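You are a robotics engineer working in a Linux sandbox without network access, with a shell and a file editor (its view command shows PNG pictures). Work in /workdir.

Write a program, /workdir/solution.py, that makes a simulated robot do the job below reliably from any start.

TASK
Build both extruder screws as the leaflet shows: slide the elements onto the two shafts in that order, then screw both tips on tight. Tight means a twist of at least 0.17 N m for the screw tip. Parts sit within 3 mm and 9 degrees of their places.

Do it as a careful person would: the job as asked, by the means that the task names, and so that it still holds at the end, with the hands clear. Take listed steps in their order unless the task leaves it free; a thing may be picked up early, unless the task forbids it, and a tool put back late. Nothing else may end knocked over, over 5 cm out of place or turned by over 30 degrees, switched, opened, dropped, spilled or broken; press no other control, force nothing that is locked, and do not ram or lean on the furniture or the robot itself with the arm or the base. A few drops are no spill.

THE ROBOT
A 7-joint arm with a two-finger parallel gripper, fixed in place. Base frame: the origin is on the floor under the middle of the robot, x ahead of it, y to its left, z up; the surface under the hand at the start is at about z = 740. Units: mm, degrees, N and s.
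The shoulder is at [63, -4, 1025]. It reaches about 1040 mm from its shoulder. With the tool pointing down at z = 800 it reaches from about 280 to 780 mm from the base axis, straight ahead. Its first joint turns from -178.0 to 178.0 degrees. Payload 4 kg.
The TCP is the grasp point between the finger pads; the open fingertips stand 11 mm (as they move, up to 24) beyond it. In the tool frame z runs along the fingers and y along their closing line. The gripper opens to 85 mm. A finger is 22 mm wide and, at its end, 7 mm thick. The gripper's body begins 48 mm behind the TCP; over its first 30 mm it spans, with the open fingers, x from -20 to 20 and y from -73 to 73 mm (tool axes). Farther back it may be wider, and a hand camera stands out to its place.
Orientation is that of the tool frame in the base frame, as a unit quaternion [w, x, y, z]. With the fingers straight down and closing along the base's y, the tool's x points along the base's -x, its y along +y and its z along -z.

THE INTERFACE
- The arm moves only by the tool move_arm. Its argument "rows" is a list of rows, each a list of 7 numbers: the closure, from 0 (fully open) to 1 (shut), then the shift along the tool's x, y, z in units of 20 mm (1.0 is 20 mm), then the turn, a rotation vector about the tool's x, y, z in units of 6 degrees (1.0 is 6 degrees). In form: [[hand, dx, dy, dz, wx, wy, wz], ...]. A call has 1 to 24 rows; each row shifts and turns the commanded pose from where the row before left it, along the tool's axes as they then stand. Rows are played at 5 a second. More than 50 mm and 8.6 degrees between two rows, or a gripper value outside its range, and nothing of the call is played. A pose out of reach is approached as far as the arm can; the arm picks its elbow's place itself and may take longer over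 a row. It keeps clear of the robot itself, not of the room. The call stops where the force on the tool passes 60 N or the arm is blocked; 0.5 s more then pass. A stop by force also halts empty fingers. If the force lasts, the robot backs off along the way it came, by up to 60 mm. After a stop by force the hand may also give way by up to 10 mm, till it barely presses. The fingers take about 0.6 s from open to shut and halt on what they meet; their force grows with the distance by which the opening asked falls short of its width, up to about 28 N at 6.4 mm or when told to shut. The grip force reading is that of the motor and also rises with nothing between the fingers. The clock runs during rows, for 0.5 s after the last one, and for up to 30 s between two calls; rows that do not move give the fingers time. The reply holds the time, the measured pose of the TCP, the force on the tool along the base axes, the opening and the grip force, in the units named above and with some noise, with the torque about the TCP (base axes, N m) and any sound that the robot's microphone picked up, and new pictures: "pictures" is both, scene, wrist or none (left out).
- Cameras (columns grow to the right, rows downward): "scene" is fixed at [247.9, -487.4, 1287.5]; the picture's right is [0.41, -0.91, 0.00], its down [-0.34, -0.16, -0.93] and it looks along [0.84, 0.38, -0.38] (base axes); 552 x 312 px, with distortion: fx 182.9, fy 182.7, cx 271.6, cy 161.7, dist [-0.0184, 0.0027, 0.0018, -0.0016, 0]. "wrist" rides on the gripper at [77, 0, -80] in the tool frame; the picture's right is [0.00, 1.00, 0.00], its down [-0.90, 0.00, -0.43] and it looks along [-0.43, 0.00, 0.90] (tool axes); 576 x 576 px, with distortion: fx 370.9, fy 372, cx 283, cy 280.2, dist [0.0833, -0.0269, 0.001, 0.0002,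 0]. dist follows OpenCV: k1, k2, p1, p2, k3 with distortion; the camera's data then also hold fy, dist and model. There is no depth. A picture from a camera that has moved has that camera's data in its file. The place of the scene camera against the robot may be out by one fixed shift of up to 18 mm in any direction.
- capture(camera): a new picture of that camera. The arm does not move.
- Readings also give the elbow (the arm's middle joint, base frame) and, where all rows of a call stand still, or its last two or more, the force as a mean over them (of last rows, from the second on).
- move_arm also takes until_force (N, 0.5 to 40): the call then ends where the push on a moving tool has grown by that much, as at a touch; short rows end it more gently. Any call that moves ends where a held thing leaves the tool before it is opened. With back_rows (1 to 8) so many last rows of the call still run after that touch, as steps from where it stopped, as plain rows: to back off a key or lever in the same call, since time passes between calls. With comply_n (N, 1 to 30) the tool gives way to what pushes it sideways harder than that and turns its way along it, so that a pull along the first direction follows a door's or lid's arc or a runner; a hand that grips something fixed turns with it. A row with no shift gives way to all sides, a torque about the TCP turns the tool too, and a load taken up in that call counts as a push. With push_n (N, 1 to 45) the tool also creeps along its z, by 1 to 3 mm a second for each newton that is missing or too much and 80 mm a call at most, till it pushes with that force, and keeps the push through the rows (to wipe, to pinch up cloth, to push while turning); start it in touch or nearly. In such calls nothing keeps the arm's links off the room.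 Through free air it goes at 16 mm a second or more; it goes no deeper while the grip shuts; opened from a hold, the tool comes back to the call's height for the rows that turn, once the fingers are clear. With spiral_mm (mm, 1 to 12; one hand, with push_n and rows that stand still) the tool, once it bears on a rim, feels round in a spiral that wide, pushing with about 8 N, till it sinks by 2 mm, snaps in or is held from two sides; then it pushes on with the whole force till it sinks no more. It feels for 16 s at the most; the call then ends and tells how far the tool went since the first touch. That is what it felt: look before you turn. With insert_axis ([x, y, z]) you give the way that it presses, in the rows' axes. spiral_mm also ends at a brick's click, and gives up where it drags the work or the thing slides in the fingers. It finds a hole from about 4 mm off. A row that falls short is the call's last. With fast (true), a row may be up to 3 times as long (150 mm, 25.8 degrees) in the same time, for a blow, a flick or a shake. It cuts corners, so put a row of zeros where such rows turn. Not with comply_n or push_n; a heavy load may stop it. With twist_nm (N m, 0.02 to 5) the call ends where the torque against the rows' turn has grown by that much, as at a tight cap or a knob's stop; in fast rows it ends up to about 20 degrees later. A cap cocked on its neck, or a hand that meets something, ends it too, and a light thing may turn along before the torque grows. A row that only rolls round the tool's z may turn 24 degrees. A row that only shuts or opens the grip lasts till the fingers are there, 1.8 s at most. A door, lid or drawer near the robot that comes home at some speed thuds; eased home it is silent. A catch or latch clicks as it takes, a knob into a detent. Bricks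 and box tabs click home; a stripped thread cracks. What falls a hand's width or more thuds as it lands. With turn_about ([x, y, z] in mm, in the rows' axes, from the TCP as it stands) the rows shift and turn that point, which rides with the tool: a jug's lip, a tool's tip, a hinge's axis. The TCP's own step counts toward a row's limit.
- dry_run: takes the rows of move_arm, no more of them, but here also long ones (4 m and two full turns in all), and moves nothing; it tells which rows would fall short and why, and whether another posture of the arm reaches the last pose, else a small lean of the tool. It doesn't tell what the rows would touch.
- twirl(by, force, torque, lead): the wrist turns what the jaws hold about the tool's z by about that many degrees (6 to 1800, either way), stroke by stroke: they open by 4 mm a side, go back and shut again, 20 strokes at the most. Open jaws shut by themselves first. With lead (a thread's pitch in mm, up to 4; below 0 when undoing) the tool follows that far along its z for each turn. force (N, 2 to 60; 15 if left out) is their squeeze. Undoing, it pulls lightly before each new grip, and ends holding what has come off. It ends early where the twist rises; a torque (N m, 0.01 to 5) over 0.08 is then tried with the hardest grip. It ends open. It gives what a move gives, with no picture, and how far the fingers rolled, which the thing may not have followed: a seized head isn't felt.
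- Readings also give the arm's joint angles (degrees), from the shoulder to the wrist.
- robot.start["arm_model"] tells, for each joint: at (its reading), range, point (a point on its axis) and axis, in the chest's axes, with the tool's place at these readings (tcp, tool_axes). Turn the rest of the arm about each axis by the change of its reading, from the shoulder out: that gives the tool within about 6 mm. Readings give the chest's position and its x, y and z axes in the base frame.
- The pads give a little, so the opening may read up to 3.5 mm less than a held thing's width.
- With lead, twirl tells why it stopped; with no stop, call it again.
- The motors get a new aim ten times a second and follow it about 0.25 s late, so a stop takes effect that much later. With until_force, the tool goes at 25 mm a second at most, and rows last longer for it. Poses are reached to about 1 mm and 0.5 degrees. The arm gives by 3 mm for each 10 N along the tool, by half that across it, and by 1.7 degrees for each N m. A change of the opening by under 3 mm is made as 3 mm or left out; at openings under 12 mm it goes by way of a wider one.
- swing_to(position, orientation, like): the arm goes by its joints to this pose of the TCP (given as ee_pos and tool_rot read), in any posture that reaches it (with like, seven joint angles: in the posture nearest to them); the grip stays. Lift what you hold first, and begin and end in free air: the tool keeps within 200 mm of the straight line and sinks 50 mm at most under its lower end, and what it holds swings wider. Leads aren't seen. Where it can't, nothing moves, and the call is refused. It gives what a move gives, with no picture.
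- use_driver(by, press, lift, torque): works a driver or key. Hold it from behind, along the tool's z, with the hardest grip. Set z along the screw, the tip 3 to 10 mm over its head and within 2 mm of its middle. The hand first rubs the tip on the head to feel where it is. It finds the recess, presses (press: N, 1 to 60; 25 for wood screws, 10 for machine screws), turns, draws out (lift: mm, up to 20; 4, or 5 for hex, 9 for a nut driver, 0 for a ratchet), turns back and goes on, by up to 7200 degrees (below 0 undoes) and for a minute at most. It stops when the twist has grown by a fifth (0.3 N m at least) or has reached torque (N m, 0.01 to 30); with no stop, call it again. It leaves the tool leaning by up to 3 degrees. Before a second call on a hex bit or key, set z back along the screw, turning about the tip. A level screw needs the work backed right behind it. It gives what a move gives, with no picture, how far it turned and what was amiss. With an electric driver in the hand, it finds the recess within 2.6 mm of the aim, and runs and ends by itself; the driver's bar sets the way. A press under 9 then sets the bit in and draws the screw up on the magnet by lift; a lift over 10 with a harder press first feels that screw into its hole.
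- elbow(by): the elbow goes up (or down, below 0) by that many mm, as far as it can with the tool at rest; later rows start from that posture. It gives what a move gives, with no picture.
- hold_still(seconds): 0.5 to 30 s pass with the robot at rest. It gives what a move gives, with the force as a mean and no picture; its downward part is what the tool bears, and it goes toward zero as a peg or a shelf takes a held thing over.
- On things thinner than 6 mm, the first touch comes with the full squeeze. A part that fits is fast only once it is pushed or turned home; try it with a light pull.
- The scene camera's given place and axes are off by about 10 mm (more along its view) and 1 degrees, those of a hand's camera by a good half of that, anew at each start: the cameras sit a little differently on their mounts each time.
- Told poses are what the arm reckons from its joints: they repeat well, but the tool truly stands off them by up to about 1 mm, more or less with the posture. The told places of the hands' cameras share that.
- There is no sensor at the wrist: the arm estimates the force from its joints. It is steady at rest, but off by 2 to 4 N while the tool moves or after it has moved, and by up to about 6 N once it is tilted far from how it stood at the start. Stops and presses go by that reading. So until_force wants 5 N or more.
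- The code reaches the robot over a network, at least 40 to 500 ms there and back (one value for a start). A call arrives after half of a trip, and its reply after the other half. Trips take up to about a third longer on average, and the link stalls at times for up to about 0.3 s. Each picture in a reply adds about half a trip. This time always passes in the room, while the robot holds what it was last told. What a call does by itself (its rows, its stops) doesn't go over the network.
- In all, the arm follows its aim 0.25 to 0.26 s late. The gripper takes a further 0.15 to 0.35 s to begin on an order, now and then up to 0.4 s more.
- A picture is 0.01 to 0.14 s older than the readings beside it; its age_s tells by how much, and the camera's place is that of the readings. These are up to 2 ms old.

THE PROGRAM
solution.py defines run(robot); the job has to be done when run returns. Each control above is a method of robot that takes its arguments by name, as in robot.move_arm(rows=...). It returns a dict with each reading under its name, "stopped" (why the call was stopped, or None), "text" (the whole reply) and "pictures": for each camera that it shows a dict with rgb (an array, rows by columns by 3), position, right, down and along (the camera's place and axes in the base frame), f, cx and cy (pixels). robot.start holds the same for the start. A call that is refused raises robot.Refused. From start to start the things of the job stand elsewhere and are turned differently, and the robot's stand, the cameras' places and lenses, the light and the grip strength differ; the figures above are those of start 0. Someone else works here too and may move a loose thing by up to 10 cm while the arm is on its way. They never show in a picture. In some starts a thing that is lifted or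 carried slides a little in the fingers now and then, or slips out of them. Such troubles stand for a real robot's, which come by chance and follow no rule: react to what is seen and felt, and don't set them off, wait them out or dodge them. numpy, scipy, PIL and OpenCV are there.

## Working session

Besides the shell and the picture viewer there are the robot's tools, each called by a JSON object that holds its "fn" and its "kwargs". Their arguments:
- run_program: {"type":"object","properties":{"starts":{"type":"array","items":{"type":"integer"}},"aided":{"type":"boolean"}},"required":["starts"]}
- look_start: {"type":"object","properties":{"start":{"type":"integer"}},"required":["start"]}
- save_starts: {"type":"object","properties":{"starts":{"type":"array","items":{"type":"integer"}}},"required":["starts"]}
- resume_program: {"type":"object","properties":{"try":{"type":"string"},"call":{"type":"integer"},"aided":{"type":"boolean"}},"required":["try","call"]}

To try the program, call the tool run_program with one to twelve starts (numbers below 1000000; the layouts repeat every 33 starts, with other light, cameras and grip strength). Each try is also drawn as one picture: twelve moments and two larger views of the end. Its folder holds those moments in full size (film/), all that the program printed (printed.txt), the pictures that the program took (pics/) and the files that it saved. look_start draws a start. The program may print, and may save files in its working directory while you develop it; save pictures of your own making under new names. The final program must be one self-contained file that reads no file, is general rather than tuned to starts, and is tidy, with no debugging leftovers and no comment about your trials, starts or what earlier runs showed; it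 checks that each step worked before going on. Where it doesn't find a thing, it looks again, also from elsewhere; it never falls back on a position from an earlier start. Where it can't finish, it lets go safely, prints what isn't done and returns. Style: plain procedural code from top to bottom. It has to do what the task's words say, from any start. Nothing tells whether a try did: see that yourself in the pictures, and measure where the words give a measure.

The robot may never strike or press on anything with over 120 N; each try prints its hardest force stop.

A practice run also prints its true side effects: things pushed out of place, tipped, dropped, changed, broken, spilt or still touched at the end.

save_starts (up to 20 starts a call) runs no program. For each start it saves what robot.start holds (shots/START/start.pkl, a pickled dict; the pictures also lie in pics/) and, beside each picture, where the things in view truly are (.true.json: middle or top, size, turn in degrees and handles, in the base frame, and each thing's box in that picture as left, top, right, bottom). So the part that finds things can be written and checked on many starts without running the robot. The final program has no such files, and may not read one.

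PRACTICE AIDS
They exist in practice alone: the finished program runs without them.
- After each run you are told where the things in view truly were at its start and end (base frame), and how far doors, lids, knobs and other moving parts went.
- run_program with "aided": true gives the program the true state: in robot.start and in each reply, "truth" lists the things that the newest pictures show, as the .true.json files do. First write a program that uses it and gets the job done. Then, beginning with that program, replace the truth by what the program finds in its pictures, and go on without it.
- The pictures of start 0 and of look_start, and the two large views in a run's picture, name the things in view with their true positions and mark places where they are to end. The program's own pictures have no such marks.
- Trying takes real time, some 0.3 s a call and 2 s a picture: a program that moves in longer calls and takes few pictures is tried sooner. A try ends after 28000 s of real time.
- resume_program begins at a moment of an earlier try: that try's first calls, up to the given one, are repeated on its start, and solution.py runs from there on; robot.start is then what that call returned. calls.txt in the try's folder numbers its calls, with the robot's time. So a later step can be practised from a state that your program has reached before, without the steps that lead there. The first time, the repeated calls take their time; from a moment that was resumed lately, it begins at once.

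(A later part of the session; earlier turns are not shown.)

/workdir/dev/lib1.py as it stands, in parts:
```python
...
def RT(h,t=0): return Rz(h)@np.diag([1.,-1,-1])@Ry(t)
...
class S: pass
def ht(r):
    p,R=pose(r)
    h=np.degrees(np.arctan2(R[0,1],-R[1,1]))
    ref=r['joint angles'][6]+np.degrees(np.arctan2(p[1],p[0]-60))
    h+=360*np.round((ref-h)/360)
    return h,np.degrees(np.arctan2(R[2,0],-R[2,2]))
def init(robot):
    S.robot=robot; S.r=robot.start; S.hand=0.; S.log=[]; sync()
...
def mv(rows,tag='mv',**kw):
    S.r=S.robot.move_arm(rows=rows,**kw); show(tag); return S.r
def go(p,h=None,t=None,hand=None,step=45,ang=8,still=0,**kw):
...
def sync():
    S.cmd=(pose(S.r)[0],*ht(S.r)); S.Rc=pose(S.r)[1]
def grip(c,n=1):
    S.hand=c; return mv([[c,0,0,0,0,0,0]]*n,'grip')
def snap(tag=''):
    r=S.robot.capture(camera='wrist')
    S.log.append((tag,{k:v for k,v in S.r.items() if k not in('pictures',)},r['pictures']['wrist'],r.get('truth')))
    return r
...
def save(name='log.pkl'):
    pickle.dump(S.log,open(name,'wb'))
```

```bash
cd /workdir; cat > dev/pp.sh <<'E'
#!/bin/bash
sed -e "s/'size': \[[^]]*\], //" -e "s/'name': //" -e "s/'mean force[^']*'//" -e 's/^go \[[^]]*\]//' -e 's/-> t [0-9.]* \[[^]]*\]//' -e "s/None \[\]//" $1/printed.txt
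E
chmod +x dev/pp.sh; dev/pp.sh runs/009_start2 | awk '/^    /{printf "%s",$0;next}{printf "\n%s",$0}' | cut -c1-200
```

```text
 100.0 0.0 err [ 0.9  0.3 -0.7] [100.1  -0. ] F [-0.7, 1.2, -0.1] T [-0.21, -0.17, -0.03] w 38.9 0.1 [-14  37 -24  76  15  70  89] 
grip t 146.9 [591.2, -4.7, 950.2] [100.  -0.] F [-0.8, 1.1, -0.8] T [-0.24, -0.02, -0.09] w 24.1 25.7 [-14  37 -24  76  15  70  89] 
 -80.0 0.0 err [ 0.   0.3 -1.4] [-80.3  -0.4] F [-1.2, 0.9, -0.1] T [-0.14, 0.28, -0.03] w 24.1 25.8 [ 10  35  19  77 -12  70 -70]     [590.0, -5.0, 938.0] -135.0 0
grip t 154.9 [591.5, -4.7, 949.9] [-80.3  -0.4] F [-0.4, 2.4, -2.3] T [-0.34, -0.15, -0.15] w 38.1 0.1 [ 10  35  19  77 -12  70 -70] 
 100.0 0.0 err [ 0.9  0.  -1.4] [99.7  0.1] F [0.0, 1.8, 0.0] T [-0.37, -0.09, -0.14] w 38.1 0.1 [-14  37 -24  76  15  70  89] 
grip t 163.1 [591.2, -5.1, 949.8] [100.1  -0. ] F [-0.8, 0.2, 1.0] T [-0.17, -0.08, -0.09] w 24.1 25.5 [-14  37 -24  76  15  70  89] 
 -60.0 0.0 err [ 0.1  0.6 -1.5] [-60.3  -0.2] F [-3.0, 0.5, 1.1] T [0.01, -0.05, -0.04] w 23.5 26.1 [  8  35  15  77  -9  69 -53]     [590.0, -5.0, 938.0] 67.0 0
grip t 169.8 [591.3, -4.4, 948.7] [-60.1  -0.1] F [1.1, 1.7, -2.0] T [-0.29, -0.01, -0.03] w 38.1 0.1 [  8  35  15  77  -9  69 -52] 
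 30.0 0.0 err [ 0.5 -0.3 -1.6] [30.1 -0.1] F [-1.4, 2.4, 0.3] T [-0.39, -0.21, 0.04] w 38.1 0.0 [-5 35 -7 76  4 69 27] 
grip t 174.7 [590.7, -4.8, 948.5] [30.1 -0.1] F [-1.6, 3.2, 1.0] T [-0.31, -0.08, -0.03] w 23.5 25.8 [-5 35 -7 76  4 69 27] 
 27.0 0.0 err [ 0.1  0.2 -1.5] [27.2  0. ] F [-1.0, 1.9, -0.8] T [-0.28, -0.01, 0.09] w 23.5 25.8 [-4 35 -6 77  4 69 25]     [590.0, -5.0, 938.0] 65.0 0
 24.0 0.0 err [ 0.8  0.7 -1.4] [24.1 -0.1] F [1.3, 1.6, 0.2] T [-0.2, -0.1, -0.1] w 23.5 25.9 [-4 35 -6 76  3 69 22]     [590.0, -5.0, 938.0] 65.0 0
 21.0 0.0 err [ 0.4  0.5 -1.4] [21.2 -0.1] F [-0.9, 0.6, 0.3] T [-0.03, -0.12, 0.02] w 23.5 26.2 [-4 35 -5 77  3 69 20]     [590.0, -5.0, 938.0] 64.0 0
 18.0 0.0 err [ 0.4  0.5 -1.4] [17.9 -0.1] F [-0.5, 1.2, 0.4] T [-0.17, -0.16, 0.0] w 23.5 26.4 [-3 35 -4 77  2 69 17]     [590.0, -5.0, 938.0] 61.0 0
 15.0 0.0 err [ 0.4  0.5 -1.5] [15.4 -0.1] F [-0.5, 1.0, -0.4] T [-0.09, -0.16, 0.16] w 23.5 26.1 [-3 35 -4 77  2 69 14]     [590.0, -5.0, 938.0] 59.0 0
 12.0 0.0 err [ 0.4  0.5 -1.5] [12.3  0. ] F [-0.2, 1.2, 0.3] T [-0.03, -0.23, 0.14] w 23.2 26.0 [-2 34 -3 77  2 69 12]     [590.0, -5.0, 938.0] 57.0 0
 9.0 0.0 err [ 0.4  0.6 -1.5] [9.3 0. ] F [-0.7, 1.9, 0.1] T [-0.18, -0.36, 0.11] w 23.2 26.0 [-2 34 -2 77  1 69  9]     [590.0, -5.0, 938.0] 54.0 0
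 6.0 0.0 err [ 0.4  0.6 -1.5] [6.3 0. ] F [-0.3, 1.1, 0.9] T [-0.39, -0.23, 0.07] w 23.5 26.0 [-2 34 -1 77  1 69  6]     [590.0, -5.0, 938.0] 52.0 0
 3.0 0.0 err [ 0.4  0.6 -1.5] [3.4 0. ] F [-1.4, 1.2, -0.1] T [-0.33, -0.42, 0.15] w 23.5 25.4 [-1 34 -1 77  0 69  4]     [590.0, -5.0, 938.0] 50.0 0
 0.0 0.0 err [ 0.4  0.6 -1.6] [0.3 0. ] F [-1.2, 1.3, 0.5] T [-0.18, -0.43, 0.07] w 23.5 25.8 [-1 34  0 77  0 69  1]     [590.0, -5.0, 938.0] 47.0 0
 -3.0 0.0 err [ 0.4  0.6 -1.6] [-2.7 -0. ] F [0.4, 1.0, -1.7] T [-0.2, -0.04, 0.1] w 23.5 25.3 [ 0 34  1 77  0 69 -2]     [590.0, -5.0, 938.0] 44.0 0
 -6.0 0.0 err [ 0.4  0.6 -1.6] [-5.7 -0. ] F [0.8, 2.3, 1.3] T [-0.34, 0.09, 0.19] w 23.5 25.4 [ 0 34  2 77 -1 69 -4]     [590.0, -5.0, 938.0] 43.0 0
 -9.0 0.0 err [ 0.4  0.5 -1.6] [-8.7 -0. ] F [0.1, 3.2, -1.1] T [-0.46, 0.08, 0.1] w 23.5 26.3 [ 1 34  2 77 -2 69 -7]     [590.0, -5.0, 938.0] 43.0 0
 -12.0 0.0 err [ 0.4  0.5 -1.7] [-11.8   0.1] F [-0.1, 1.7, -0.8] T [-0.21, -0.03, 0.19] w 24.1 26.1 [  1  34   3  77  -2  69 -10]     [590.0, -5.0, 938.0] 43.0 0
 -15.0 0.0 err [ 0.4  0.5 -1.7] [-14.8   0.1] F [1.0, 1.7, 0.2] T [-0.23, 0.05, 0.24] w 24.1 25.8 [  1  34   4  77  -2  69 -12]     [590.0, -5.0, 938.0] 43.0 0
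 -18.0 0.0 err [ 0.4  0.5 -1.7] [-17.9   0.1] F [-1.6, 1.5, 0.5] T [-0.09, -0.4, 0.28] w 24.1 26.0 [  2  34   4  77  -3  69 -15]     [590.0, -5.0, 938.0] 43.0 0
 -21.0 0.0 err [ 0.5  0.5 -1.7] [-20.7   0.1] F [-0.2, 1.5, 0.0] T [-0.34, -0.13, 0.14] w 24.1 25.9 [  2  34   5  77  -3  69 -18]     [590.0, -5.0, 938.0] 43.0 0
 -24.0 0.0 err [ 0.5  0.4 -1.7] [-23.8   0.1] F [-0.4, 0.9, -0.9] T [-0.23, -0.08, 0.02] w 23.5 25.7 [  3  34   6  77  -4  69 -20]     [590.0, -5.0, 938.0] 43.0 0
 -27.0 0.0 err [ 0.5  0.4 -1.8] [-27.    0.1] F [0.3, 1.3, 1.4] T [-0.28, -0.04, 0.03] w 23.5 25.6 [  3  34   7  77  -4  69 -23]     [590.0, -5.0, 938.0] 43.0 0
 -30.0 0.0 err [ 0.5  0.4 -1.7] [-29.8   0.1] F [-0.3, 0.9, -0.8] T [-0.23, -0.2, 0.1] w 23.5 25.6 [  4  34   7  77  -4  69 -26]     [590.0, -5.0, 938.0] 43.0 0
 -33.0 0.0 err [ 0.5  0.4 -1.8] [-32.5   0.1] F [1.4, 0.6, -1.5] T [-0.13, 0.05, 0.13] w 23.5 26.1 [  4  34   8  77  -5  69 -28]     [590.0, -5.0, 938.0] 43.0 0
 -36.0 0.0 err [ 0.5  0.3 -1.8] [-35.5   0.1] F [1.2, 1.0, -0.6] T [-0.17, 0.03, 0.0] w 23.5 25.7 [  4  34   9  77  -5  69 -31]     [590.0, -5.0, 938.0] 43.0 0
 -39.0 0.0 err [ 0.5  0.3 -1.8] [-38.8   0.1] F [-0.2, 1.9, 0.8] T [-0.23, -0.05, 0.17] w 23.5 25.4 [  5  34  10  77  -6  69 -34]     [590.0, -5.0, 938.0] 43.0 0
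 -42.0 0.0 err [ 0.6  0.2 -1.8] [-41.5   0.2] F [0.9, 2.1, 1.6] T [-0.37, -0.02, 0.09] w 24.1 25.2 [  5  34  10  78  -6  68 -36]     [590.0, -5.0, 938.0] 43.0 0
grip t 215.1 [591.0, -4.8, 948.2] [-41.9   0.2] F [0.7, 2.4, 1.6] T [-0.38, 0.02, -0.1] w 43.1 0.1 [  5  34  10  78  -6  68 -36] 
still t 216.8 [591.1, -4.8, 948.2] [-41.9   0.2] F [0.7, 2.6, 1.8] T [-0.4, 0.01, -0.09] w 43.1 0.1 [  5  34  10  78  -6  68 -36]     [590.0, -5.0, 938.0] 43.0 0
```

```bash
cd /workdir; cat dev/lib1.py > solution.py; cat >> solution.py <<'E'
def yaw():
    for t in S.r.get('truth',[]):
        if np.hypot(t['centre'][0]-S.r['ee_pos'][0],t['centre'][1]-S.r['ee_pos'][1])<40: return t['yaw']
def show(tag=''): pass
def hd():
    r=S.r['pictures']['wrist']['right']; return np.degrees(np.arctan2(r[0],-r[1]))
def run(robot):
    init(robot); S.hand=.55
    snap()
    p=np.array([590.,-5,951.])
    go(p,100,0,still=2); grip(1); go(p-[0,0,.6],-80,still=2)
    grip(.55); go(p,100,0,still=2); grip(1); go(p-[0,0,1],0,still=2)
    grip(.55); go(p,100,0,still=2)
    h=100
    for d in [10]*10+[10,10,20,20,20]:
        grip(1); T0=S.r['ft_torque'][2]; w0=S.r['width']
        h-=d
        go(p,h,ang=4,pictures='wrist'); a=(S.r['ft_torque'][2],hd(),S.r['width'])
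        mv([[1,0,0,0,0,0,0]]*3,pictures='wrist'); b=(S.r['ft_torque'][2],hd())
        S.hand=.6; mv([[.6,0,0,0,0,0,0]]*3,pictures='wrist'); c=(S.r['ft_torque'][2],hd())
        print(h,'yaw',yaw(),'T',T0,a[0],b[0],c[0],'dT %.2f'%(b[0]-c[0]),'head',np.round([a[1]-h,b[1]-h,c[1]-h],2),'w',w0,a[2])
    save()
E
```

```text
(no output)
```

{"fn": "resume_program", "kwargs": {"try": "007_start2", "call": 33, "aided": true}}

```text
start 2: the program ran to its end; ended at 268 s after 73 calls; force stops 0; side effects: none; picture: runs/010_start2/film.png
truly, at the start (base frame, mm): conveying element middle [552.0, 171.0, 753.0], turned 109.0 degrees; kneading block middle [544.0, 78.0, 750.0], turned 169.0 degrees; reverse element middle [743.0, 81.0, 747.0], turned 58.0 degrees; conveying element middle [474.0, 303.0, 753.0], turned -167.0 degrees; mixing element middle [401.0, -13.0, 748.0], turned 118.0 degrees; kneading block middle [671.0, 252.0, 750.0], turned -114.0 degrees; conveying element middle [732.0, -150.0, 753.0], turned 159.0 degrees; conveying element middle [670.0, -198.0, 753.0], turned -25.0 degrees; kneading block middle [603.0, -474.0, 750.0], turned -58.0 degrees; reverse element middle [700.0, -25.0, 747.0], turned -125.0 degrees; conveying element middle [483.0, -310.0, 753.0], turned 102.0 degrees; mixing element middle [516.0, -180.0, 748.0], turned 10.0 degrees; kneading block middle [588.0, -362.0, 750.0], turned -151.0 degrees; conveying element middle [664.0, -274.0, 753.0], turned 62.0 degrees; screw tip middle [660.0, 151.0, 754.0], turned 133.0 degrees; screw tip middle [514.0, -4.0, 754.0], turned -158.0 degrees
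truly, at the end (base frame, mm): conveying element middle [552.0, 171.0, 753.0], turned 109.0 degrees; kneading block middle [544.0, 78.0, 750.0], turned 169.0 degrees; reverse element middle [743.0, 81.0, 747.0], turned 58.0 degrees; conveying element middle [474.0, 303.0, 753.0], turned -167.0 degrees; mixing element middle [401.0, -13.0, 748.0], turned 118.0 degrees; kneading block middle [671.0, 252.0, 750.0], turned -114.0 degrees; conveying element middle [732.0, -150.0, 753.0], turned 159.0 degrees; conveying element middle [670.0, -198.0, 753.0], turned -25.0 degrees; kneading block middle [603.0, -474.0, 750.0], turned -58.0 degrees; reverse element middle [700.0, -25.0, 747.0], turned -125.0 degrees; conveying element middle [483.0, -310.0, 753.0], turned 102.0 degrees; mixing element middle [516.0, -180.0, 748.0], turned 10.0 degrees; kneading block middle [588.0, -362.0, 750.0], turned -151.0 degrees; conveying element middle [664.0, -274.0, 753.0], turned 62.0 degrees; screw tip middle [590.0, -5.0, 938.0], turned 43.0 degrees; screw tip middle [514.0, -4.0, 754.0], turned -158.0 degrees
90 yaw 116.0 T 0.12 0.08 0.07 0.08 dT -0.01 head [0.24 0.28 0.28] w 24.1 24.1
80 yaw 106.0 T 0.09 0.02 -0.02 0.01 dT -0.03 head [0.07 0.09 0.09] w 24.1 24.1
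70 yaw 96.0 T 0.01 0.09 0.09 0.09 dT 0.00 head [0.18 0.2  0.2 ] w 24.1 24.1
60 yaw 86.0 T 0.1 -0.03 -0.01 -0.02 dT 0.01 head [0.36 0.36 0.36] w 24.1 24.1
50 yaw 76.0 T -0.03 0.14 0.13 0.12 dT 0.01 head [0.08 0.1  0.1 ] w 24.1 24.1
40 yaw 66.0 T 0.08 0.0 -0.01 -0.05 dT 0.04 head [0.19 0.2  0.19] w 24.1 24.1
30 yaw 57.0 T -0.03 0.23 0.2 0.01 dT 0.19 head [ 0.5   0.47 -0.04] w 24.1 24.1
20 yaw 55.0 T 0.02 0.04 0.01 -0.14 dT 0.15 head [ 0.44  0.44 -0.06] w 24.1 24.1
10 yaw 55.0 T -0.08 0.26 0.26 0.14 dT 0.12 head [0.37 0.33 0.32] w 24.1 23.5
0 yaw 47.0 T 0.1 0.09 0.02 -0.12 dT 0.14 head [0.62 0.6  0.06] w 23.2 23.5
-10 yaw 43.0 T -0.12 0.18 0.14 -0.05 dT 0.19 head [0.59 0.57 0.06] w 23.5 23.5
-20 yaw 43.0 T -0.04 0.1 0.02 -0.01 dT 0.03 head [0.19 0.17 0.16] w 23.5 24.1
-40 yaw 43.0 T -0.04 0.13 0.1 -0.06 dT 0.16 head [0.58 0.49 0.46] w 24.1 23.5
-60 yaw 43.0 T -0.12 0.11 0.1 0.07 dT 0.03 head [ 0.5   0.5  -0.01] w 23.5 23.5
-80 yaw 43.0 T 0.07 0.03 0.04 -0.13 dT 0.17 head [0.34 0.33 0.34] w 23.5 24.1
```

```bash
cd /workdir; tail -3 runs/010_start2/calls.txt; cat dev/lib1.py > solution.py; cat >> solution.py <<'E'
def yaw():
    for t in S.r.get('truth',[]):
        if np.hypot(t['centre'][0]-S.r['ee_pos'][0],t['centre'][1]-S.r['ee_pos'][1])<40: return t['yaw']
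def show(tag=''): pass
def run(robot):
    init(robot); S.hand=.55
    snap()
    p=np.array([590.,-5,951.])
    out=[]
    for c in (0.55,1,1):
        S.hand=.55; go(p,92,0); go(p,90,still=2); grip(c)
        for h in np.arange(88,-92,-2.):
            go(p,h); out.append((c,h,ht(S.r)[0],S.r['ft_torque'][2],S.r['width'],S.r['gripper_force'],yaw()))
        grip(.55)
    pickle.dump(out,open('tq.pkl','wb'))
E
```

```text
104 264.8 s move_arm
105 266.3 s move_arm
106 268.2 s move_arm
```

{"fn": "resume_program", "kwargs": {"try": "010_start2", "call": 106, "aided": true}}

```text
start 2: the program ran to its end; ended at 571 s after 283 calls; force stops 0; side effects: none; picture: runs/011_start2/film.png
truly, at the start (base frame, mm): conveying element middle [552.0, 171.0, 753.0], turned 109.0 degrees; kneading block middle [544.0, 78.0, 750.0], turned 169.0 degrees; reverse element middle [743.0, 81.0, 747.0], turned 58.0 degrees; conveying element middle [474.0, 303.0, 753.0], turned -167.0 degrees; mixing element middle [401.0, -13.0, 748.0], turned 118.0 degrees; kneading block middle [671.0, 252.0, 750.0], turned -114.0 degrees; conveying element middle [732.0, -150.0, 753.0], turned 159.0 degrees; conveying element middle [670.0, -198.0, 753.0], turned -25.0 degrees; kneading block middle [603.0, -474.0, 750.0], turned -58.0 degrees; reverse element middle [700.0, -25.0, 747.0], turned -125.0 degrees; conveying element middle [483.0, -310.0, 753.0], turned 102.0 degrees; mixing element middle [516.0, -180.0, 748.0], turned 10.0 degrees; kneading block middle [588.0, -362.0, 750.0], turned -151.0 degrees; conveying element middle [664.0, -274.0, 753.0], turned 62.0 degrees; screw tip middle [660.0, 151.0, 754.0], turned 133.0 degrees; screw tip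 middle [514.0, -4.0, 754.0], turned -158.0 degrees
truly, at the end (base frame, mm): conveying element middle [552.0, 171.0, 753.0], turned 109.0 degrees; kneading block middle [544.0, 78.0, 750.0], turned 169.0 degrees; reverse element middle [743.0, 81.0, 747.0], turned 58.0 degrees; conveying element middle [474.0, 303.0, 753.0], turned -167.0 degrees; mixing element middle [401.0, -13.0, 748.0], turned 118.0 degrees; kneading block middle [671.0, 252.0, 750.0], turned -114.0 degrees; conveying element middle [732.0, -150.0, 753.0], turned 159.0 degrees; conveying element middle [670.0, -198.0, 753.0], turned -25.0 degrees; kneading block middle [603.0, -474.0, 750.0], turned -58.0 degrees; reverse element middle [700.0, -25.0, 747.0], turned -125.0 degrees; conveying element middle [483.0, -310.0, 753.0], turned 102.0 degrees; mixing element middle [516.0, -180.0, 748.0], turned 10.0 degrees; kneading block middle [588.0, -362.0, 750.0], turned -151.0 degrees; conveying element middle [664.0, -274.0, 753.0], turned 62.0 degrees; screw tip middle [590.0, -5.0, 938.0], turned 43.0 degrees; screw tip middle [514.0, -4.0, 754.0], turned -158.0 degrees
```

```bash
cd /workdir; python3 - <<'E'
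import pickle,numpy as np
o=np.array(pickle.load(open('runs/011_start2/tq.pkl','rb')),float)
b=o[o[:,0]<1]; g=o[o[:,0]==1]
print('base T',b[:,3].mean(),b[:,3].std(),'lag',(b[:,2]-b[:,1]).mean(),(b[:,2]-b[:,1]).std(),'yaws',set(g[:,6]))
rel=(g[:,1]-g[:,6])%30
for r in sorted(set(rel),reverse=True):
    m=rel==r; print(r,m.sum(),'T %.3f +- %.3f'%(g[m,3].mean()-b[:,3].mean(),g[m,3].std()/np.sqrt(m.sum())),'lag Nm %.3f'%(((g[m,2]-g[m,1]).mean()-(b[:,2]-b[:,1]).mean())/1.7),'w %.2f'%g[m,4].mean(),'%.1f'%g[m,5].mean())
E
```

```text
base T -0.035555555555555556 0.07669725637728164 lag -0.01825137739268924 0.1441360295499025 yaws {np.float64(43.0)}
29.0 12 T 0.131 +- 0.026 lag Nm 0.087 w 24.10 25.9
27.0 12 T 0.088 +- 0.018 lag Nm 0.062 w 24.10 25.8
25.0 12 T 0.076 +- 0.015 lag Nm 0.064 w 24.10 25.7
23.0 12 T 0.060 +- 0.021 lag Nm 0.068 w 23.50 25.7
21.0 12 T 0.066 +- 0.016 lag Nm -0.025 w 23.50 25.9
19.0 12 T 0.030 +- 0.023 lag Nm -0.052 w 23.50 25.8
17.0 12 T 0.068 +- 0.020 lag Nm 0.064 w 23.50 25.8
15.0 12 T 0.136 +- 0.019 lag Nm 0.104 w 23.50 25.8
13.0 12 T 0.169 +- 0.014 lag Nm 0.210 w 23.50 25.9
11.0 12 T 0.151 +- 0.019 lag Nm 0.194 w 23.50 25.7
9.0 12 T 0.176 +- 0.019 lag Nm 0.157 w 23.50 25.8
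7.0 12 T 0.202 +- 0.021 lag Nm 0.143 w 23.50 25.8
5.0 12 T 0.173 +- 0.022 lag Nm 0.116 w 24.10 25.8
3.0 12 T 0.135 +- 0.019 lag Nm 0.104 w 24.10 25.6
1.0 12 T 0.133 +- 0.021 lag Nm 0.101 w 24.10 25.8
```

```bash
cd /workdir; cat dev/lib1.py > solution.py; cat >> solution.py <<'E'
def yaw():
    for t in S.r.get('truth',[]):
        if np.hypot(t['centre'][0]-S.r['ee_pos'][0],t['centre'][1]-S.r['ee_pos'][1])<40: return t['yaw']
_show=show
def show(tag=''): pass
def run(robot):
    init(robot); S.hand=.55
    snap()
    p=np.array([590.,-5,951.])
    def trial(name,dz=0,ang=8,ox=0,oy=0,span=96,**kw):
        S.hand=.5
        def at(h): return p+RT(h)@np.array([ox,oy,0])+[0,0,dz]
        go(p+[0,0,dz],span/2,0,still=2); grip(1)
        if ox or oy: go(at(span/2),step=2)
        n=int(np.ceil(span/ang))
        rows=[]
        for i in range(n):
            h0=span/2-span*i/n;h1=span/2-span*(i+1)/n
            rows.append([1,*map(float,RT(h0).T@(at(h1)-at(h0))/20),0,0,span/n/6])
        mv(rows,**kw); S.cmd=(at(-span/2),-span/2,0); S.Rc=RT(-span/2)
        if S.r['stopped']: sync()
        _show(name); print('   yaw',yaw())
        go(p+[0,0,dz],step=2)
        grip(.5)
    trial('slow',ang=4)
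    trial('8')
    trial('24',ang=24)
    trial('24',ang=24)
    trial('high',dz=7)
    trial('high24',dz=7,ang=24)
    trial('higher',dz=11)
    trial('low',dz=-8)
    trial('low24',dz=-8,ang=24)
    trial('oy2',oy=2)
    trial('oy4',oy=4)
    trial('oy6',oy=6)
E
```

```text
(no output)
```

{"fn": "resume_program", "kwargs": {"try": "010_start2", "call": 106, "aided": true}}

```text
start 2: the program ran to its end; ended at 405 s after 64 calls; force stops 0; side effects: none; picture: runs/012_start2/film.png
truly, at the start (base frame, mm): conveying element middle [552.0, 171.0, 753.0], turned 109.0 degrees; kneading block middle [544.0, 78.0, 750.0], turned 169.0 degrees; reverse element middle [743.0, 81.0, 747.0], turned 58.0 degrees; conveying element middle [474.0, 303.0, 753.0], turned -167.0 degrees; mixing element middle [401.0, -13.0, 748.0], turned 118.0 degrees; kneading block middle [671.0, 252.0, 750.0], turned -114.0 degrees; conveying element middle [732.0, -150.0, 753.0], turned 159.0 degrees; conveying element middle [670.0, -198.0, 753.0], turned -25.0 degrees; kneading block middle [603.0, -474.0, 750.0], turned -58.0 degrees; reverse element middle [700.0, -25.0, 747.0], turned -125.0 degrees; conveying element middle [483.0, -310.0, 753.0], turned 102.0 degrees; mixing element middle [516.0, -180.0, 748.0], turned 10.0 degrees; kneading block middle [588.0, -362.0, 750.0], turned -151.0 degrees; conveying element middle [664.0, -274.0, 753.0], turned 62.0 degrees; screw tip middle [660.0, 151.0, 754.0], turned 133.0 degrees; screw tip middle [514.0, -4.0, 754.0], turned -158.0 degrees
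truly, at the end (base frame, mm): conveying element middle [552.0, 171.0, 753.0], turned 109.0 degrees; kneading block middle [544.0, 78.0, 750.0], turned 169.0 degrees; reverse element middle [743.0, 81.0, 747.0], turned 58.0 degrees; conveying element middle [474.0, 303.0, 753.0], turned -167.0 degrees; mixing element middle [401.0, -13.0, 748.0], turned 118.0 degrees; kneading block middle [671.0, 252.0, 750.0], turned -114.0 degrees; conveying element middle [732.0, -150.0, 753.0], turned 159.0 degrees; conveying element middle [670.0, -198.0, 753.0], turned -25.0 degrees; kneading block middle [603.0, -474.0, 750.0], turned -58.0 degrees; reverse element middle [700.0, -25.0, 747.0], turned -125.0 degrees; conveying element middle [483.0, -310.0, 753.0], turned 102.0 degrees; mixing element middle [516.0, -180.0, 748.0], turned 10.0 degrees; kneading block middle [588.0, -362.0, 750.0], turned -151.0 degrees; conveying element middle [664.0, -274.0, 753.0], turned 62.0 degrees; screw tip middle [590.0, -5.0, 938.0], turned 43.0 degrees; screw tip middle [514.0, -4.0, 754.0], turned -158.0 degrees
slow t 280.4 [590.8, -4.9, 950.7] [-47.8  -0.2] F [2.6, 3.5, -2.1] T [0.0, -0.03, 0.01] w 24.1 25.7 [  6  34  12  77  -7  69 -41] None []
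   yaw 43.0
8 t 291.9 [590.4, -4.8, 951.1] [-48.2  -0.1] F [1.5, 2.8, 0.3] T [0.04, -0.04, -0.02] w 24.1 25.6 [  6  34  12  77  -7  70 -42] None []
   yaw 43.0
24 t 301.4 [589.5, -5.4, 951.2] [-48.2  -0.1] F [0.4, -0.6, -0.5] T [-0.1, -0.18, -0.04] w 24.1 25.7 [ 30  44  61  78 -38  79 -18] None []
   yaw 43.0
24 t 311.2 [589.6, -5.6, 951.0] [-47.9  -0.2] F [0.7, 0.7, 1.1] T [-0.09, -0.03, -0.18] w 24.1 26.0 [ 32  46  66  78 -42  82 -15] None []
   yaw 43.0
high t 322.0 [590.7, -6.9, 971.2] [-47.9   0.3] F [-2.2, 0.7, 21.7] T [-0.37, -0.22, -0.22] w 8.1 26.2 [ 32  45  66  77 -41  83 -16] None []
   yaw 43.0
high24 t 333.1 [590.7, -6.8, 971.2] [-47.8   0.2] F [-0.7, 0.4, 20.6] T [-0.13, -0.13, -0.02] w 8.1 25.8 [ 34  48  74  77 -46  87 -12] None []
   yaw 43.0
higher t 344.6 [591.0, -7.1, 974.4] [-47.9   0.2] F [-2.5, -0.3, 19.7] T [-0.15, -0.18, 0.08] w 0.0 15.9 [ 34  48  73  76 -45  87 -13] None []
   yaw 43.0
low t 356.0 [589.7, -5.9, 942.9] [-47.8   0.1] F [-1.1, 1.0, 0.0] T [-0.26, -0.07, 0.02] w 24.1 25.3 [ 34  50  72  79 -47  83 -12] None []
   yaw 43.0
low24 t 365.7 [589.5, -5.9, 943.3] [-48.2  -0.1] F [-1.8, -1.8, 1.5] T [0.05, -0.22, 0.12] w 24.1 25.1 [ 36  54  81  79 -54  89  -8] None []
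   yaw 43.0
oy2 t 377.4 [588.9, -5.1, 950.9] [-47.6   0. ] F [0.8, 3.2, -0.8] T [-0.04, -0.19, 0.14] w 24.1 25.8 [ 36  54  81  79 -53  90  -8] None []
   yaw 43.0
oy4 t 389.6 [588.2, -4.6, 950.9] [-47.4  -0.2] F [1.8, 6.5, 1.2] T [-0.06, -0.36, 0.07] w 24.1 26.0 [ 36  54  81  79 -53  90  -7] None []
   yaw 43.0
oy6 t 401.9 [587.9, -4.4, 950.7] [-47.   -0.3] F [3.7, 8.9, 1.2] T [-0.08, -0.38, 0.17] w 24.1 25.2 [ 36  54  81  79 -53  90  -7] None []
   yaw 43.0
```

```bash
cd /workdir; awk '/^   /{printf "%s",$0;next}{printf "\n%s",$0}' runs/012_start2/printed.txt | cut -c1-220
```

```text
slow t 280.4 [590.8, -4.9, 950.7] [-47.8  -0.2] F [2.6, 3.5, -2.1] T [0.0, -0.03, 0.01] w 24.1 25.7 [  6  34  12  77  -7  69 -41] None []   yaw 43.0
8 t 291.9 [590.4, -4.8, 951.1] [-48.2  -0.1] F [1.5, 2.8, 0.3] T [0.04, -0.04, -0.02] w 24.1 25.6 [  6  34  12  77  -7  70 -42] None []   yaw 43.0
24 t 301.4 [589.5, -5.4, 951.2] [-48.2  -0.1] F [0.4, -0.6, -0.5] T [-0.1, -0.18, -0.04] w 24.1 25.7 [ 30  44  61  78 -38  79 -18] None []   yaw 43.0
24 t 311.2 [589.6, -5.6, 951.0] [-47.9  -0.2] F [0.7, 0.7, 1.1] T [-0.09, -0.03, -0.18] w 24.1 26.0 [ 32  46  66  78 -42  82 -15] None []   yaw 43.0
high t 322.0 [590.7, -6.9, 971.2] [-47.9   0.3] F [-2.2, 0.7, 21.7] T [-0.37, -0.22, -0.22] w 8.1 26.2 [ 32  45  66  77 -41  83 -16] None []   yaw 43.0
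high24 t 333.1 [590.7, -6.8, 971.2] [-47.8   0.2] F [-0.7, 0.4, 20.6] T [-0.13, -0.13, -0.02] w 8.1 25.8 [ 34  48  74  77 -46  87 -12] None []   yaw 43.0
higher t 344.6 [591.0, -7.1, 974.4] [-47.9   0.2] F [-2.5, -0.3, 19.7] T [-0.15, -0.18, 0.08] w 0.0 15.9 [ 34  48  73  76 -45  87 -13] None []   yaw 43.0
low t 356.0 [589.7, -5.9, 942.9] [-47.8   0.1] F [-1.1, 1.0, 0.0] T [-0.26, -0.07, 0.02] w 24.1 25.3 [ 34  50  72  79 -47  83 -12] None []   yaw 43.0
low24 t 365.7 [589.5, -5.9, 943.3] [-48.2  -0.1] F [-1.8, -1.8, 1.5] T [0.05, -0.22, 0.12] w 24.1 25.1 [ 36  54  81  79 -54  89  -8] None []   yaw 43.0
oy2 t 377.4 [588.9, -5.1, 950.9] [-47.6   0. ] F [0.8, 3.2, -0.8] T [-0.04, -0.19, 0.14] w 24.1 25.8 [ 36  54  81  79 -53  90  -8] None []   yaw 43.0
oy4 t 389.6 [588.2, -4.6, 950.9] [-47.4  -0.2] F [1.8, 6.5, 1.2] T [-0.06, -0.36, 0.07] w 24.1 26.0 [ 36  54  81  79 -53  90  -7] None []   yaw 43.0
oy6 t 401.9 [587.9, -4.4, 950.7] [-47.   -0.3] F [3.7, 8.9, 1.2] T [-0.08, -0.38, 0.17] w 24.1 25.2 [ 36  54  81  79 -53  90  -7] None []   yaw 43.0
```

```bash
cd /workdir; cat dev/lib1.py > solution.py; cat >> solution.py <<'E'
def yaw():
    for t in S.r.get('truth',[]):
        if np.hypot(t['centre'][0]-S.r['ee_pos'][0],t['centre'][1]-S.r['ee_pos'][1])<40: return t['yaw']
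_show=show
def show(tag=''): pass
def run(robot):
    init(robot); S.hand=.55
    snap()
    p=np.array([590.,-5,949.5])
    def trial(name,dz=0,ang=8,ox=0,oy=0,span=96,c=1,**kw):
        S.hand=.5
        def at(h): return p+RT(h)@np.array([ox,oy,0])+[0,0,dz]
        go(p+[0,0,dz],span/2,0,still=2); grip(c,2)
        if ox or oy: go(at(span/2),step=2)
        n=int(np.ceil(abs(span)/ang))
        rows=[]
        for i in range(n):
            h0=span/2-span*i/n;h1=span/2-span*(i+1)/n
            rows.append([c,*map(float,RT(h0).T@(at(h1)-at(h0))/20),0,0,span/n/6])
        mv(rows,**kw); S.cmd=(at(-span/2),-span/2,0); S.Rc=RT(-span/2)
        if S.r['stopped']: sync()
        _show(name); print('   yaw',yaw())
        go(p+[0,0,dz],step=2)
        grip(.5)
    trial('undo',span=-70)
    for w in (22.5,22,21,20,19,18,17,16,0):
        trial('w%s'%w,c=1-w/85)
    trial('oy12',oy=12)
    trial('oy18',oy=18)
    trial('oy24',oy=24)
E
```

```text
(no output)
```

{"fn": "resume_program", "kwargs": {"try": "010_start2", "call": 106, "aided": true}}

```text
start 2: the program ran to its end; ended at 424 s after 69 calls; force stops 0; side effects: none; picture: runs/013_start2/film.png
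truly, at the start (base frame, mm): conveying element middle [552.0, 171.0, 753.0], turned 109.0 degrees; kneading block middle [544.0, 78.0, 750.0], turned 169.0 degrees; reverse element middle [743.0, 81.0, 747.0], turned 58.0 degrees; conveying element middle [474.0, 303.0, 753.0], turned -167.0 degrees; mixing element middle [401.0, -13.0, 748.0], turned 118.0 degrees; kneading block middle [671.0, 252.0, 750.0], turned -114.0 degrees; conveying element middle [732.0, -150.0, 753.0], turned 159.0 degrees; conveying element middle [670.0, -198.0, 753.0], turned -25.0 degrees; kneading block middle [603.0, -474.0, 750.0], turned -58.0 degrees; reverse element middle [700.0, -25.0, 747.0], turned -125.0 degrees; conveying element middle [483.0, -310.0, 753.0], turned 102.0 degrees; mixing element middle [516.0, -180.0, 748.0], turned 10.0 degrees; kneading block middle [588.0, -362.0, 750.0], turned -151.0 degrees; conveying element middle [664.0, -274.0, 753.0], turned 62.0 degrees; screw tip middle [660.0, 151.0, 754.0], turned 133.0 degrees; screw tip middle [514.0, -4.0, 754.0], turned -158.0 degrees
truly, at the end (base frame, mm): conveying element middle [552.0, 171.0, 753.0], turned 109.0 degrees; kneading block middle [544.0, 78.0, 750.0], turned 169.0 degrees; reverse element middle [743.0, 81.0, 747.0], turned 58.0 degrees; conveying element middle [474.0, 303.0, 753.0], turned -167.0 degrees; mixing element middle [401.0, -13.0, 748.0], turned 118.0 degrees; kneading block middle [671.0, 252.0, 750.0], turned -114.0 degrees; conveying element middle [732.0, -150.0, 753.0], turned 159.0 degrees; conveying element middle [670.0, -198.0, 753.0], turned -25.0 degrees; kneading block middle [603.0, -474.0, 750.0], turned -58.0 degrees; reverse element middle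 [700.0, -25.0, 747.0], turned -125.0 degrees; conveying element middle [483.0, -310.0, 753.0], turned 102.0 degrees; mixing element middle [516.0, -180.0, 748.0], turned 10.0 degrees; kneading block middle [588.0, -362.0, 750.0], turned -151.0 degrees; conveying element middle [664.0, -274.0, 753.0], turned 62.0 degrees; screw tip middle [590.0, -5.0, 938.0], turned 43.0 degrees; screw tip middle [514.0, -4.0, 754.0], turned -158.0 degrees
undo t 275.5 [591.4, -4.5, 949.5] [34.9  0.1] F [3.4, 2.9, -0.7] T [-0.1, 0.11, 0.01] w 23.5 25.7 [-6 35 -8 76  5 69 32] None []
   yaw 108.0
w22.5 t 284.8 [590.6, -4.9, 949.1] [-47.9   0. ] F [0.6, 2.9, -0.5] T [0.0, -0.24, -0.03] w 23.5 5.0 [  6  34  12  77  -7  69 -42] stopped in row 12: the held thing left the tool; the commanded pose is now the measured one ['stopped in row 12: the held thing left the tool; the commanded pose is now the measured one']
   yaw 65.0
w22 t 295.4 [590.6, -4.7, 949.5] [-48.1   0. ] F [1.9, 1.0, 0.6] T [-0.05, 0.11, 0.08] w 23.5 5.0 [  6  34  12  77  -7  69 -42] None []
   yaw 64.0
w21 t 306.6 [590.4, -4.5, 949.5] [-47.9  -0.2] F [0.8, 3.2, -0.8] T [-0.3, -0.12, -0.01] w 23.5 9.2 [  6  34  12  77  -7  69 -42] None []
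   yaw 59.0
w20 t 317.4 [590.3, -4.4, 949.4] [-47.9   0.3] F [1.5, 3.0, 0.4] T [0.02, -0.04, 0.0] w 23.5 12.5 [  6  34  12  77  -7  69 -42] None []
   yaw 54.0
w19 t 328.6 [590.0, -4.1, 949.8] [-48.2   0. ] F [-0.1, 3.2, -1.2] T [0.04, -0.2, 0.02] w 23.5 14.8 [  6  34  12  77  -7  69 -42] None []
   yaw 53.0
w18 t 339.6 [590.3, -4.3, 949.4] [-48.2  -0.1] F [0.5, 2.2, 0.0] T [-0.06, 0.07, 0.02] w 23.5 20.0 [  6  34  12  77  -7  69 -42] None []
   yaw 49.0
w17 t 351.0 [590.3, -4.4, 949.4] [-48.1   0.3] F [1.9, 1.3, 0.7] T [-0.04, -0.19, 0.05] w 24.1 25.5 [  6  34  12  77  -7  69 -42] None []
   yaw 43.0
w16 t 362.2 [590.3, -4.5, 949.4] [-47.8  -0.2] F [0.9, 1.4, 0.7] T [-0.08, -0.28, -0.03] w 24.1 25.8 [  6  34  12  77  -7  69 -41] None []
   yaw 43.0
w0 t 373.5 [590.3, -4.2, 949.2] [-48.2  -0. ] F [-0.6, 1.4, 0.7] T [-0.06, -0.23, 0.04] w 24.1 25.5 [  6  34  12  77  -7  69 -42] None []
   yaw 43.0
oy12 t 386.4 [585.2, 0.1, 949.0] [-46.8  -0.4] F [10.2, 17.1, -0.8] T [-0.09, -0.07, 0.34] w 24.1 25.8 [  6  33  11  79  -8  68 -40] None []
   yaw 43.0
oy18 t 401.6 [582.4, 2.9, 948.6] [-45.8  -0.7] F [14.5, 24.9, 0.8] T [-0.02, -0.07, 0.28] w 24.1 26.1 [  6  33  11  80  -8  68 -39] None []
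   yaw 43.0
oy24 t 418.3 [580.5, 4.8, 948.2] [-45.7  -0.7] F [16.9, 30.1, 1.3] T [0.29, -0.54, 0.52] w 22.4 25.9 [  6  32  10  81  -8  67 -39] None []
   yaw 43.0
```

```bash
cd /workdir; awk '/^   /{printf "%s",$0;next}{printf "\n%s",$0}' runs/013_start2/printed.txt | cut -c1-220
```

```text
undo t 275.5 [591.4, -4.5, 949.5] [34.9  0.1] F [3.4, 2.9, -0.7] T [-0.1, 0.11, 0.01] w 23.5 25.7 [-6 35 -8 76  5 69 32] None []   yaw 108.0
w22.5 t 284.8 [590.6, -4.9, 949.1] [-47.9   0. ] F [0.6, 2.9, -0.5] T [0.0, -0.24, -0.03] w 23.5 5.0 [  6  34  12  77  -7  69 -42] stopped in row 12: the held thing left the tool; the commanded pose is now the measured o
w22 t 295.4 [590.6, -4.7, 949.5] [-48.1   0. ] F [1.9, 1.0, 0.6] T [-0.05, 0.11, 0.08] w 23.5 5.0 [  6  34  12  77  -7  69 -42] None []   yaw 64.0
w21 t 306.6 [590.4, -4.5, 949.5] [-47.9  -0.2] F [0.8, 3.2, -0.8] T [-0.3, -0.12, -0.01] w 23.5 9.2 [  6  34  12  77  -7  69 -42] None []   yaw 59.0
w20 t 317.4 [590.3, -4.4, 949.4] [-47.9   0.3] F [1.5, 3.0, 0.4] T [0.02, -0.04, 0.0] w 23.5 12.5 [  6  34  12  77  -7  69 -42] None []   yaw 54.0
w19 t 328.6 [590.0, -4.1, 949.8] [-48.2   0. ] F [-0.1, 3.2, -1.2] T [0.04, -0.2, 0.02] w 23.5 14.8 [  6  34  12  77  -7  69 -42] None []   yaw 53.0
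w18 t 339.6 [590.3, -4.3, 949.4] [-48.2  -0.1] F [0.5, 2.2, 0.0] T [-0.06, 0.07, 0.02] w 23.5 20.0 [  6  34  12  77  -7  69 -42] None []   yaw 49.0
w17 t 351.0 [590.3, -4.4, 949.4] [-48.1   0.3] F [1.9, 1.3, 0.7] T [-0.04, -0.19, 0.05] w 24.1 25.5 [  6  34  12  77  -7  69 -42] None []   yaw 43.0
w16 t 362.2 [590.3, -4.5, 949.4] [-47.8  -0.2] F [0.9, 1.4, 0.7] T [-0.08, -0.28, -0.03] w 24.1 25.8 [  6  34  12  77  -7  69 -41] None []   yaw 43.0
w0 t 373.5 [590.3, -4.2, 949.2] [-48.2  -0. ] F [-0.6, 1.4, 0.7] T [-0.06, -0.23, 0.04] w 24.1 25.5 [  6  34  12  77  -7  69 -42] None []   yaw 43.0
oy12 t 386.4 [585.2, 0.1, 949.0] [-46.8  -0.4] F [10.2, 17.1, -0.8] T [-0.09, -0.07, 0.34] w 24.1 25.8 [  6  33  11  79  -8  68 -40] None []   yaw 43.0
oy18 t 401.6 [582.4, 2.9, 948.6] [-45.8  -0.7] F [14.5, 24.9, 0.8] T [-0.02, -0.07, 0.28] w 24.1 26.1 [  6  33  11  80  -8  68 -39] None []   yaw 43.0
oy24 t 418.3 [580.5, 4.8, 948.2] [-45.7  -0.7] F [16.9, 30.1, 1.3] T [0.29, -0.54, 0.52] w 22.4 25.9 [  6  32  10  81  -8  67 -39] None []   yaw 43.0
```

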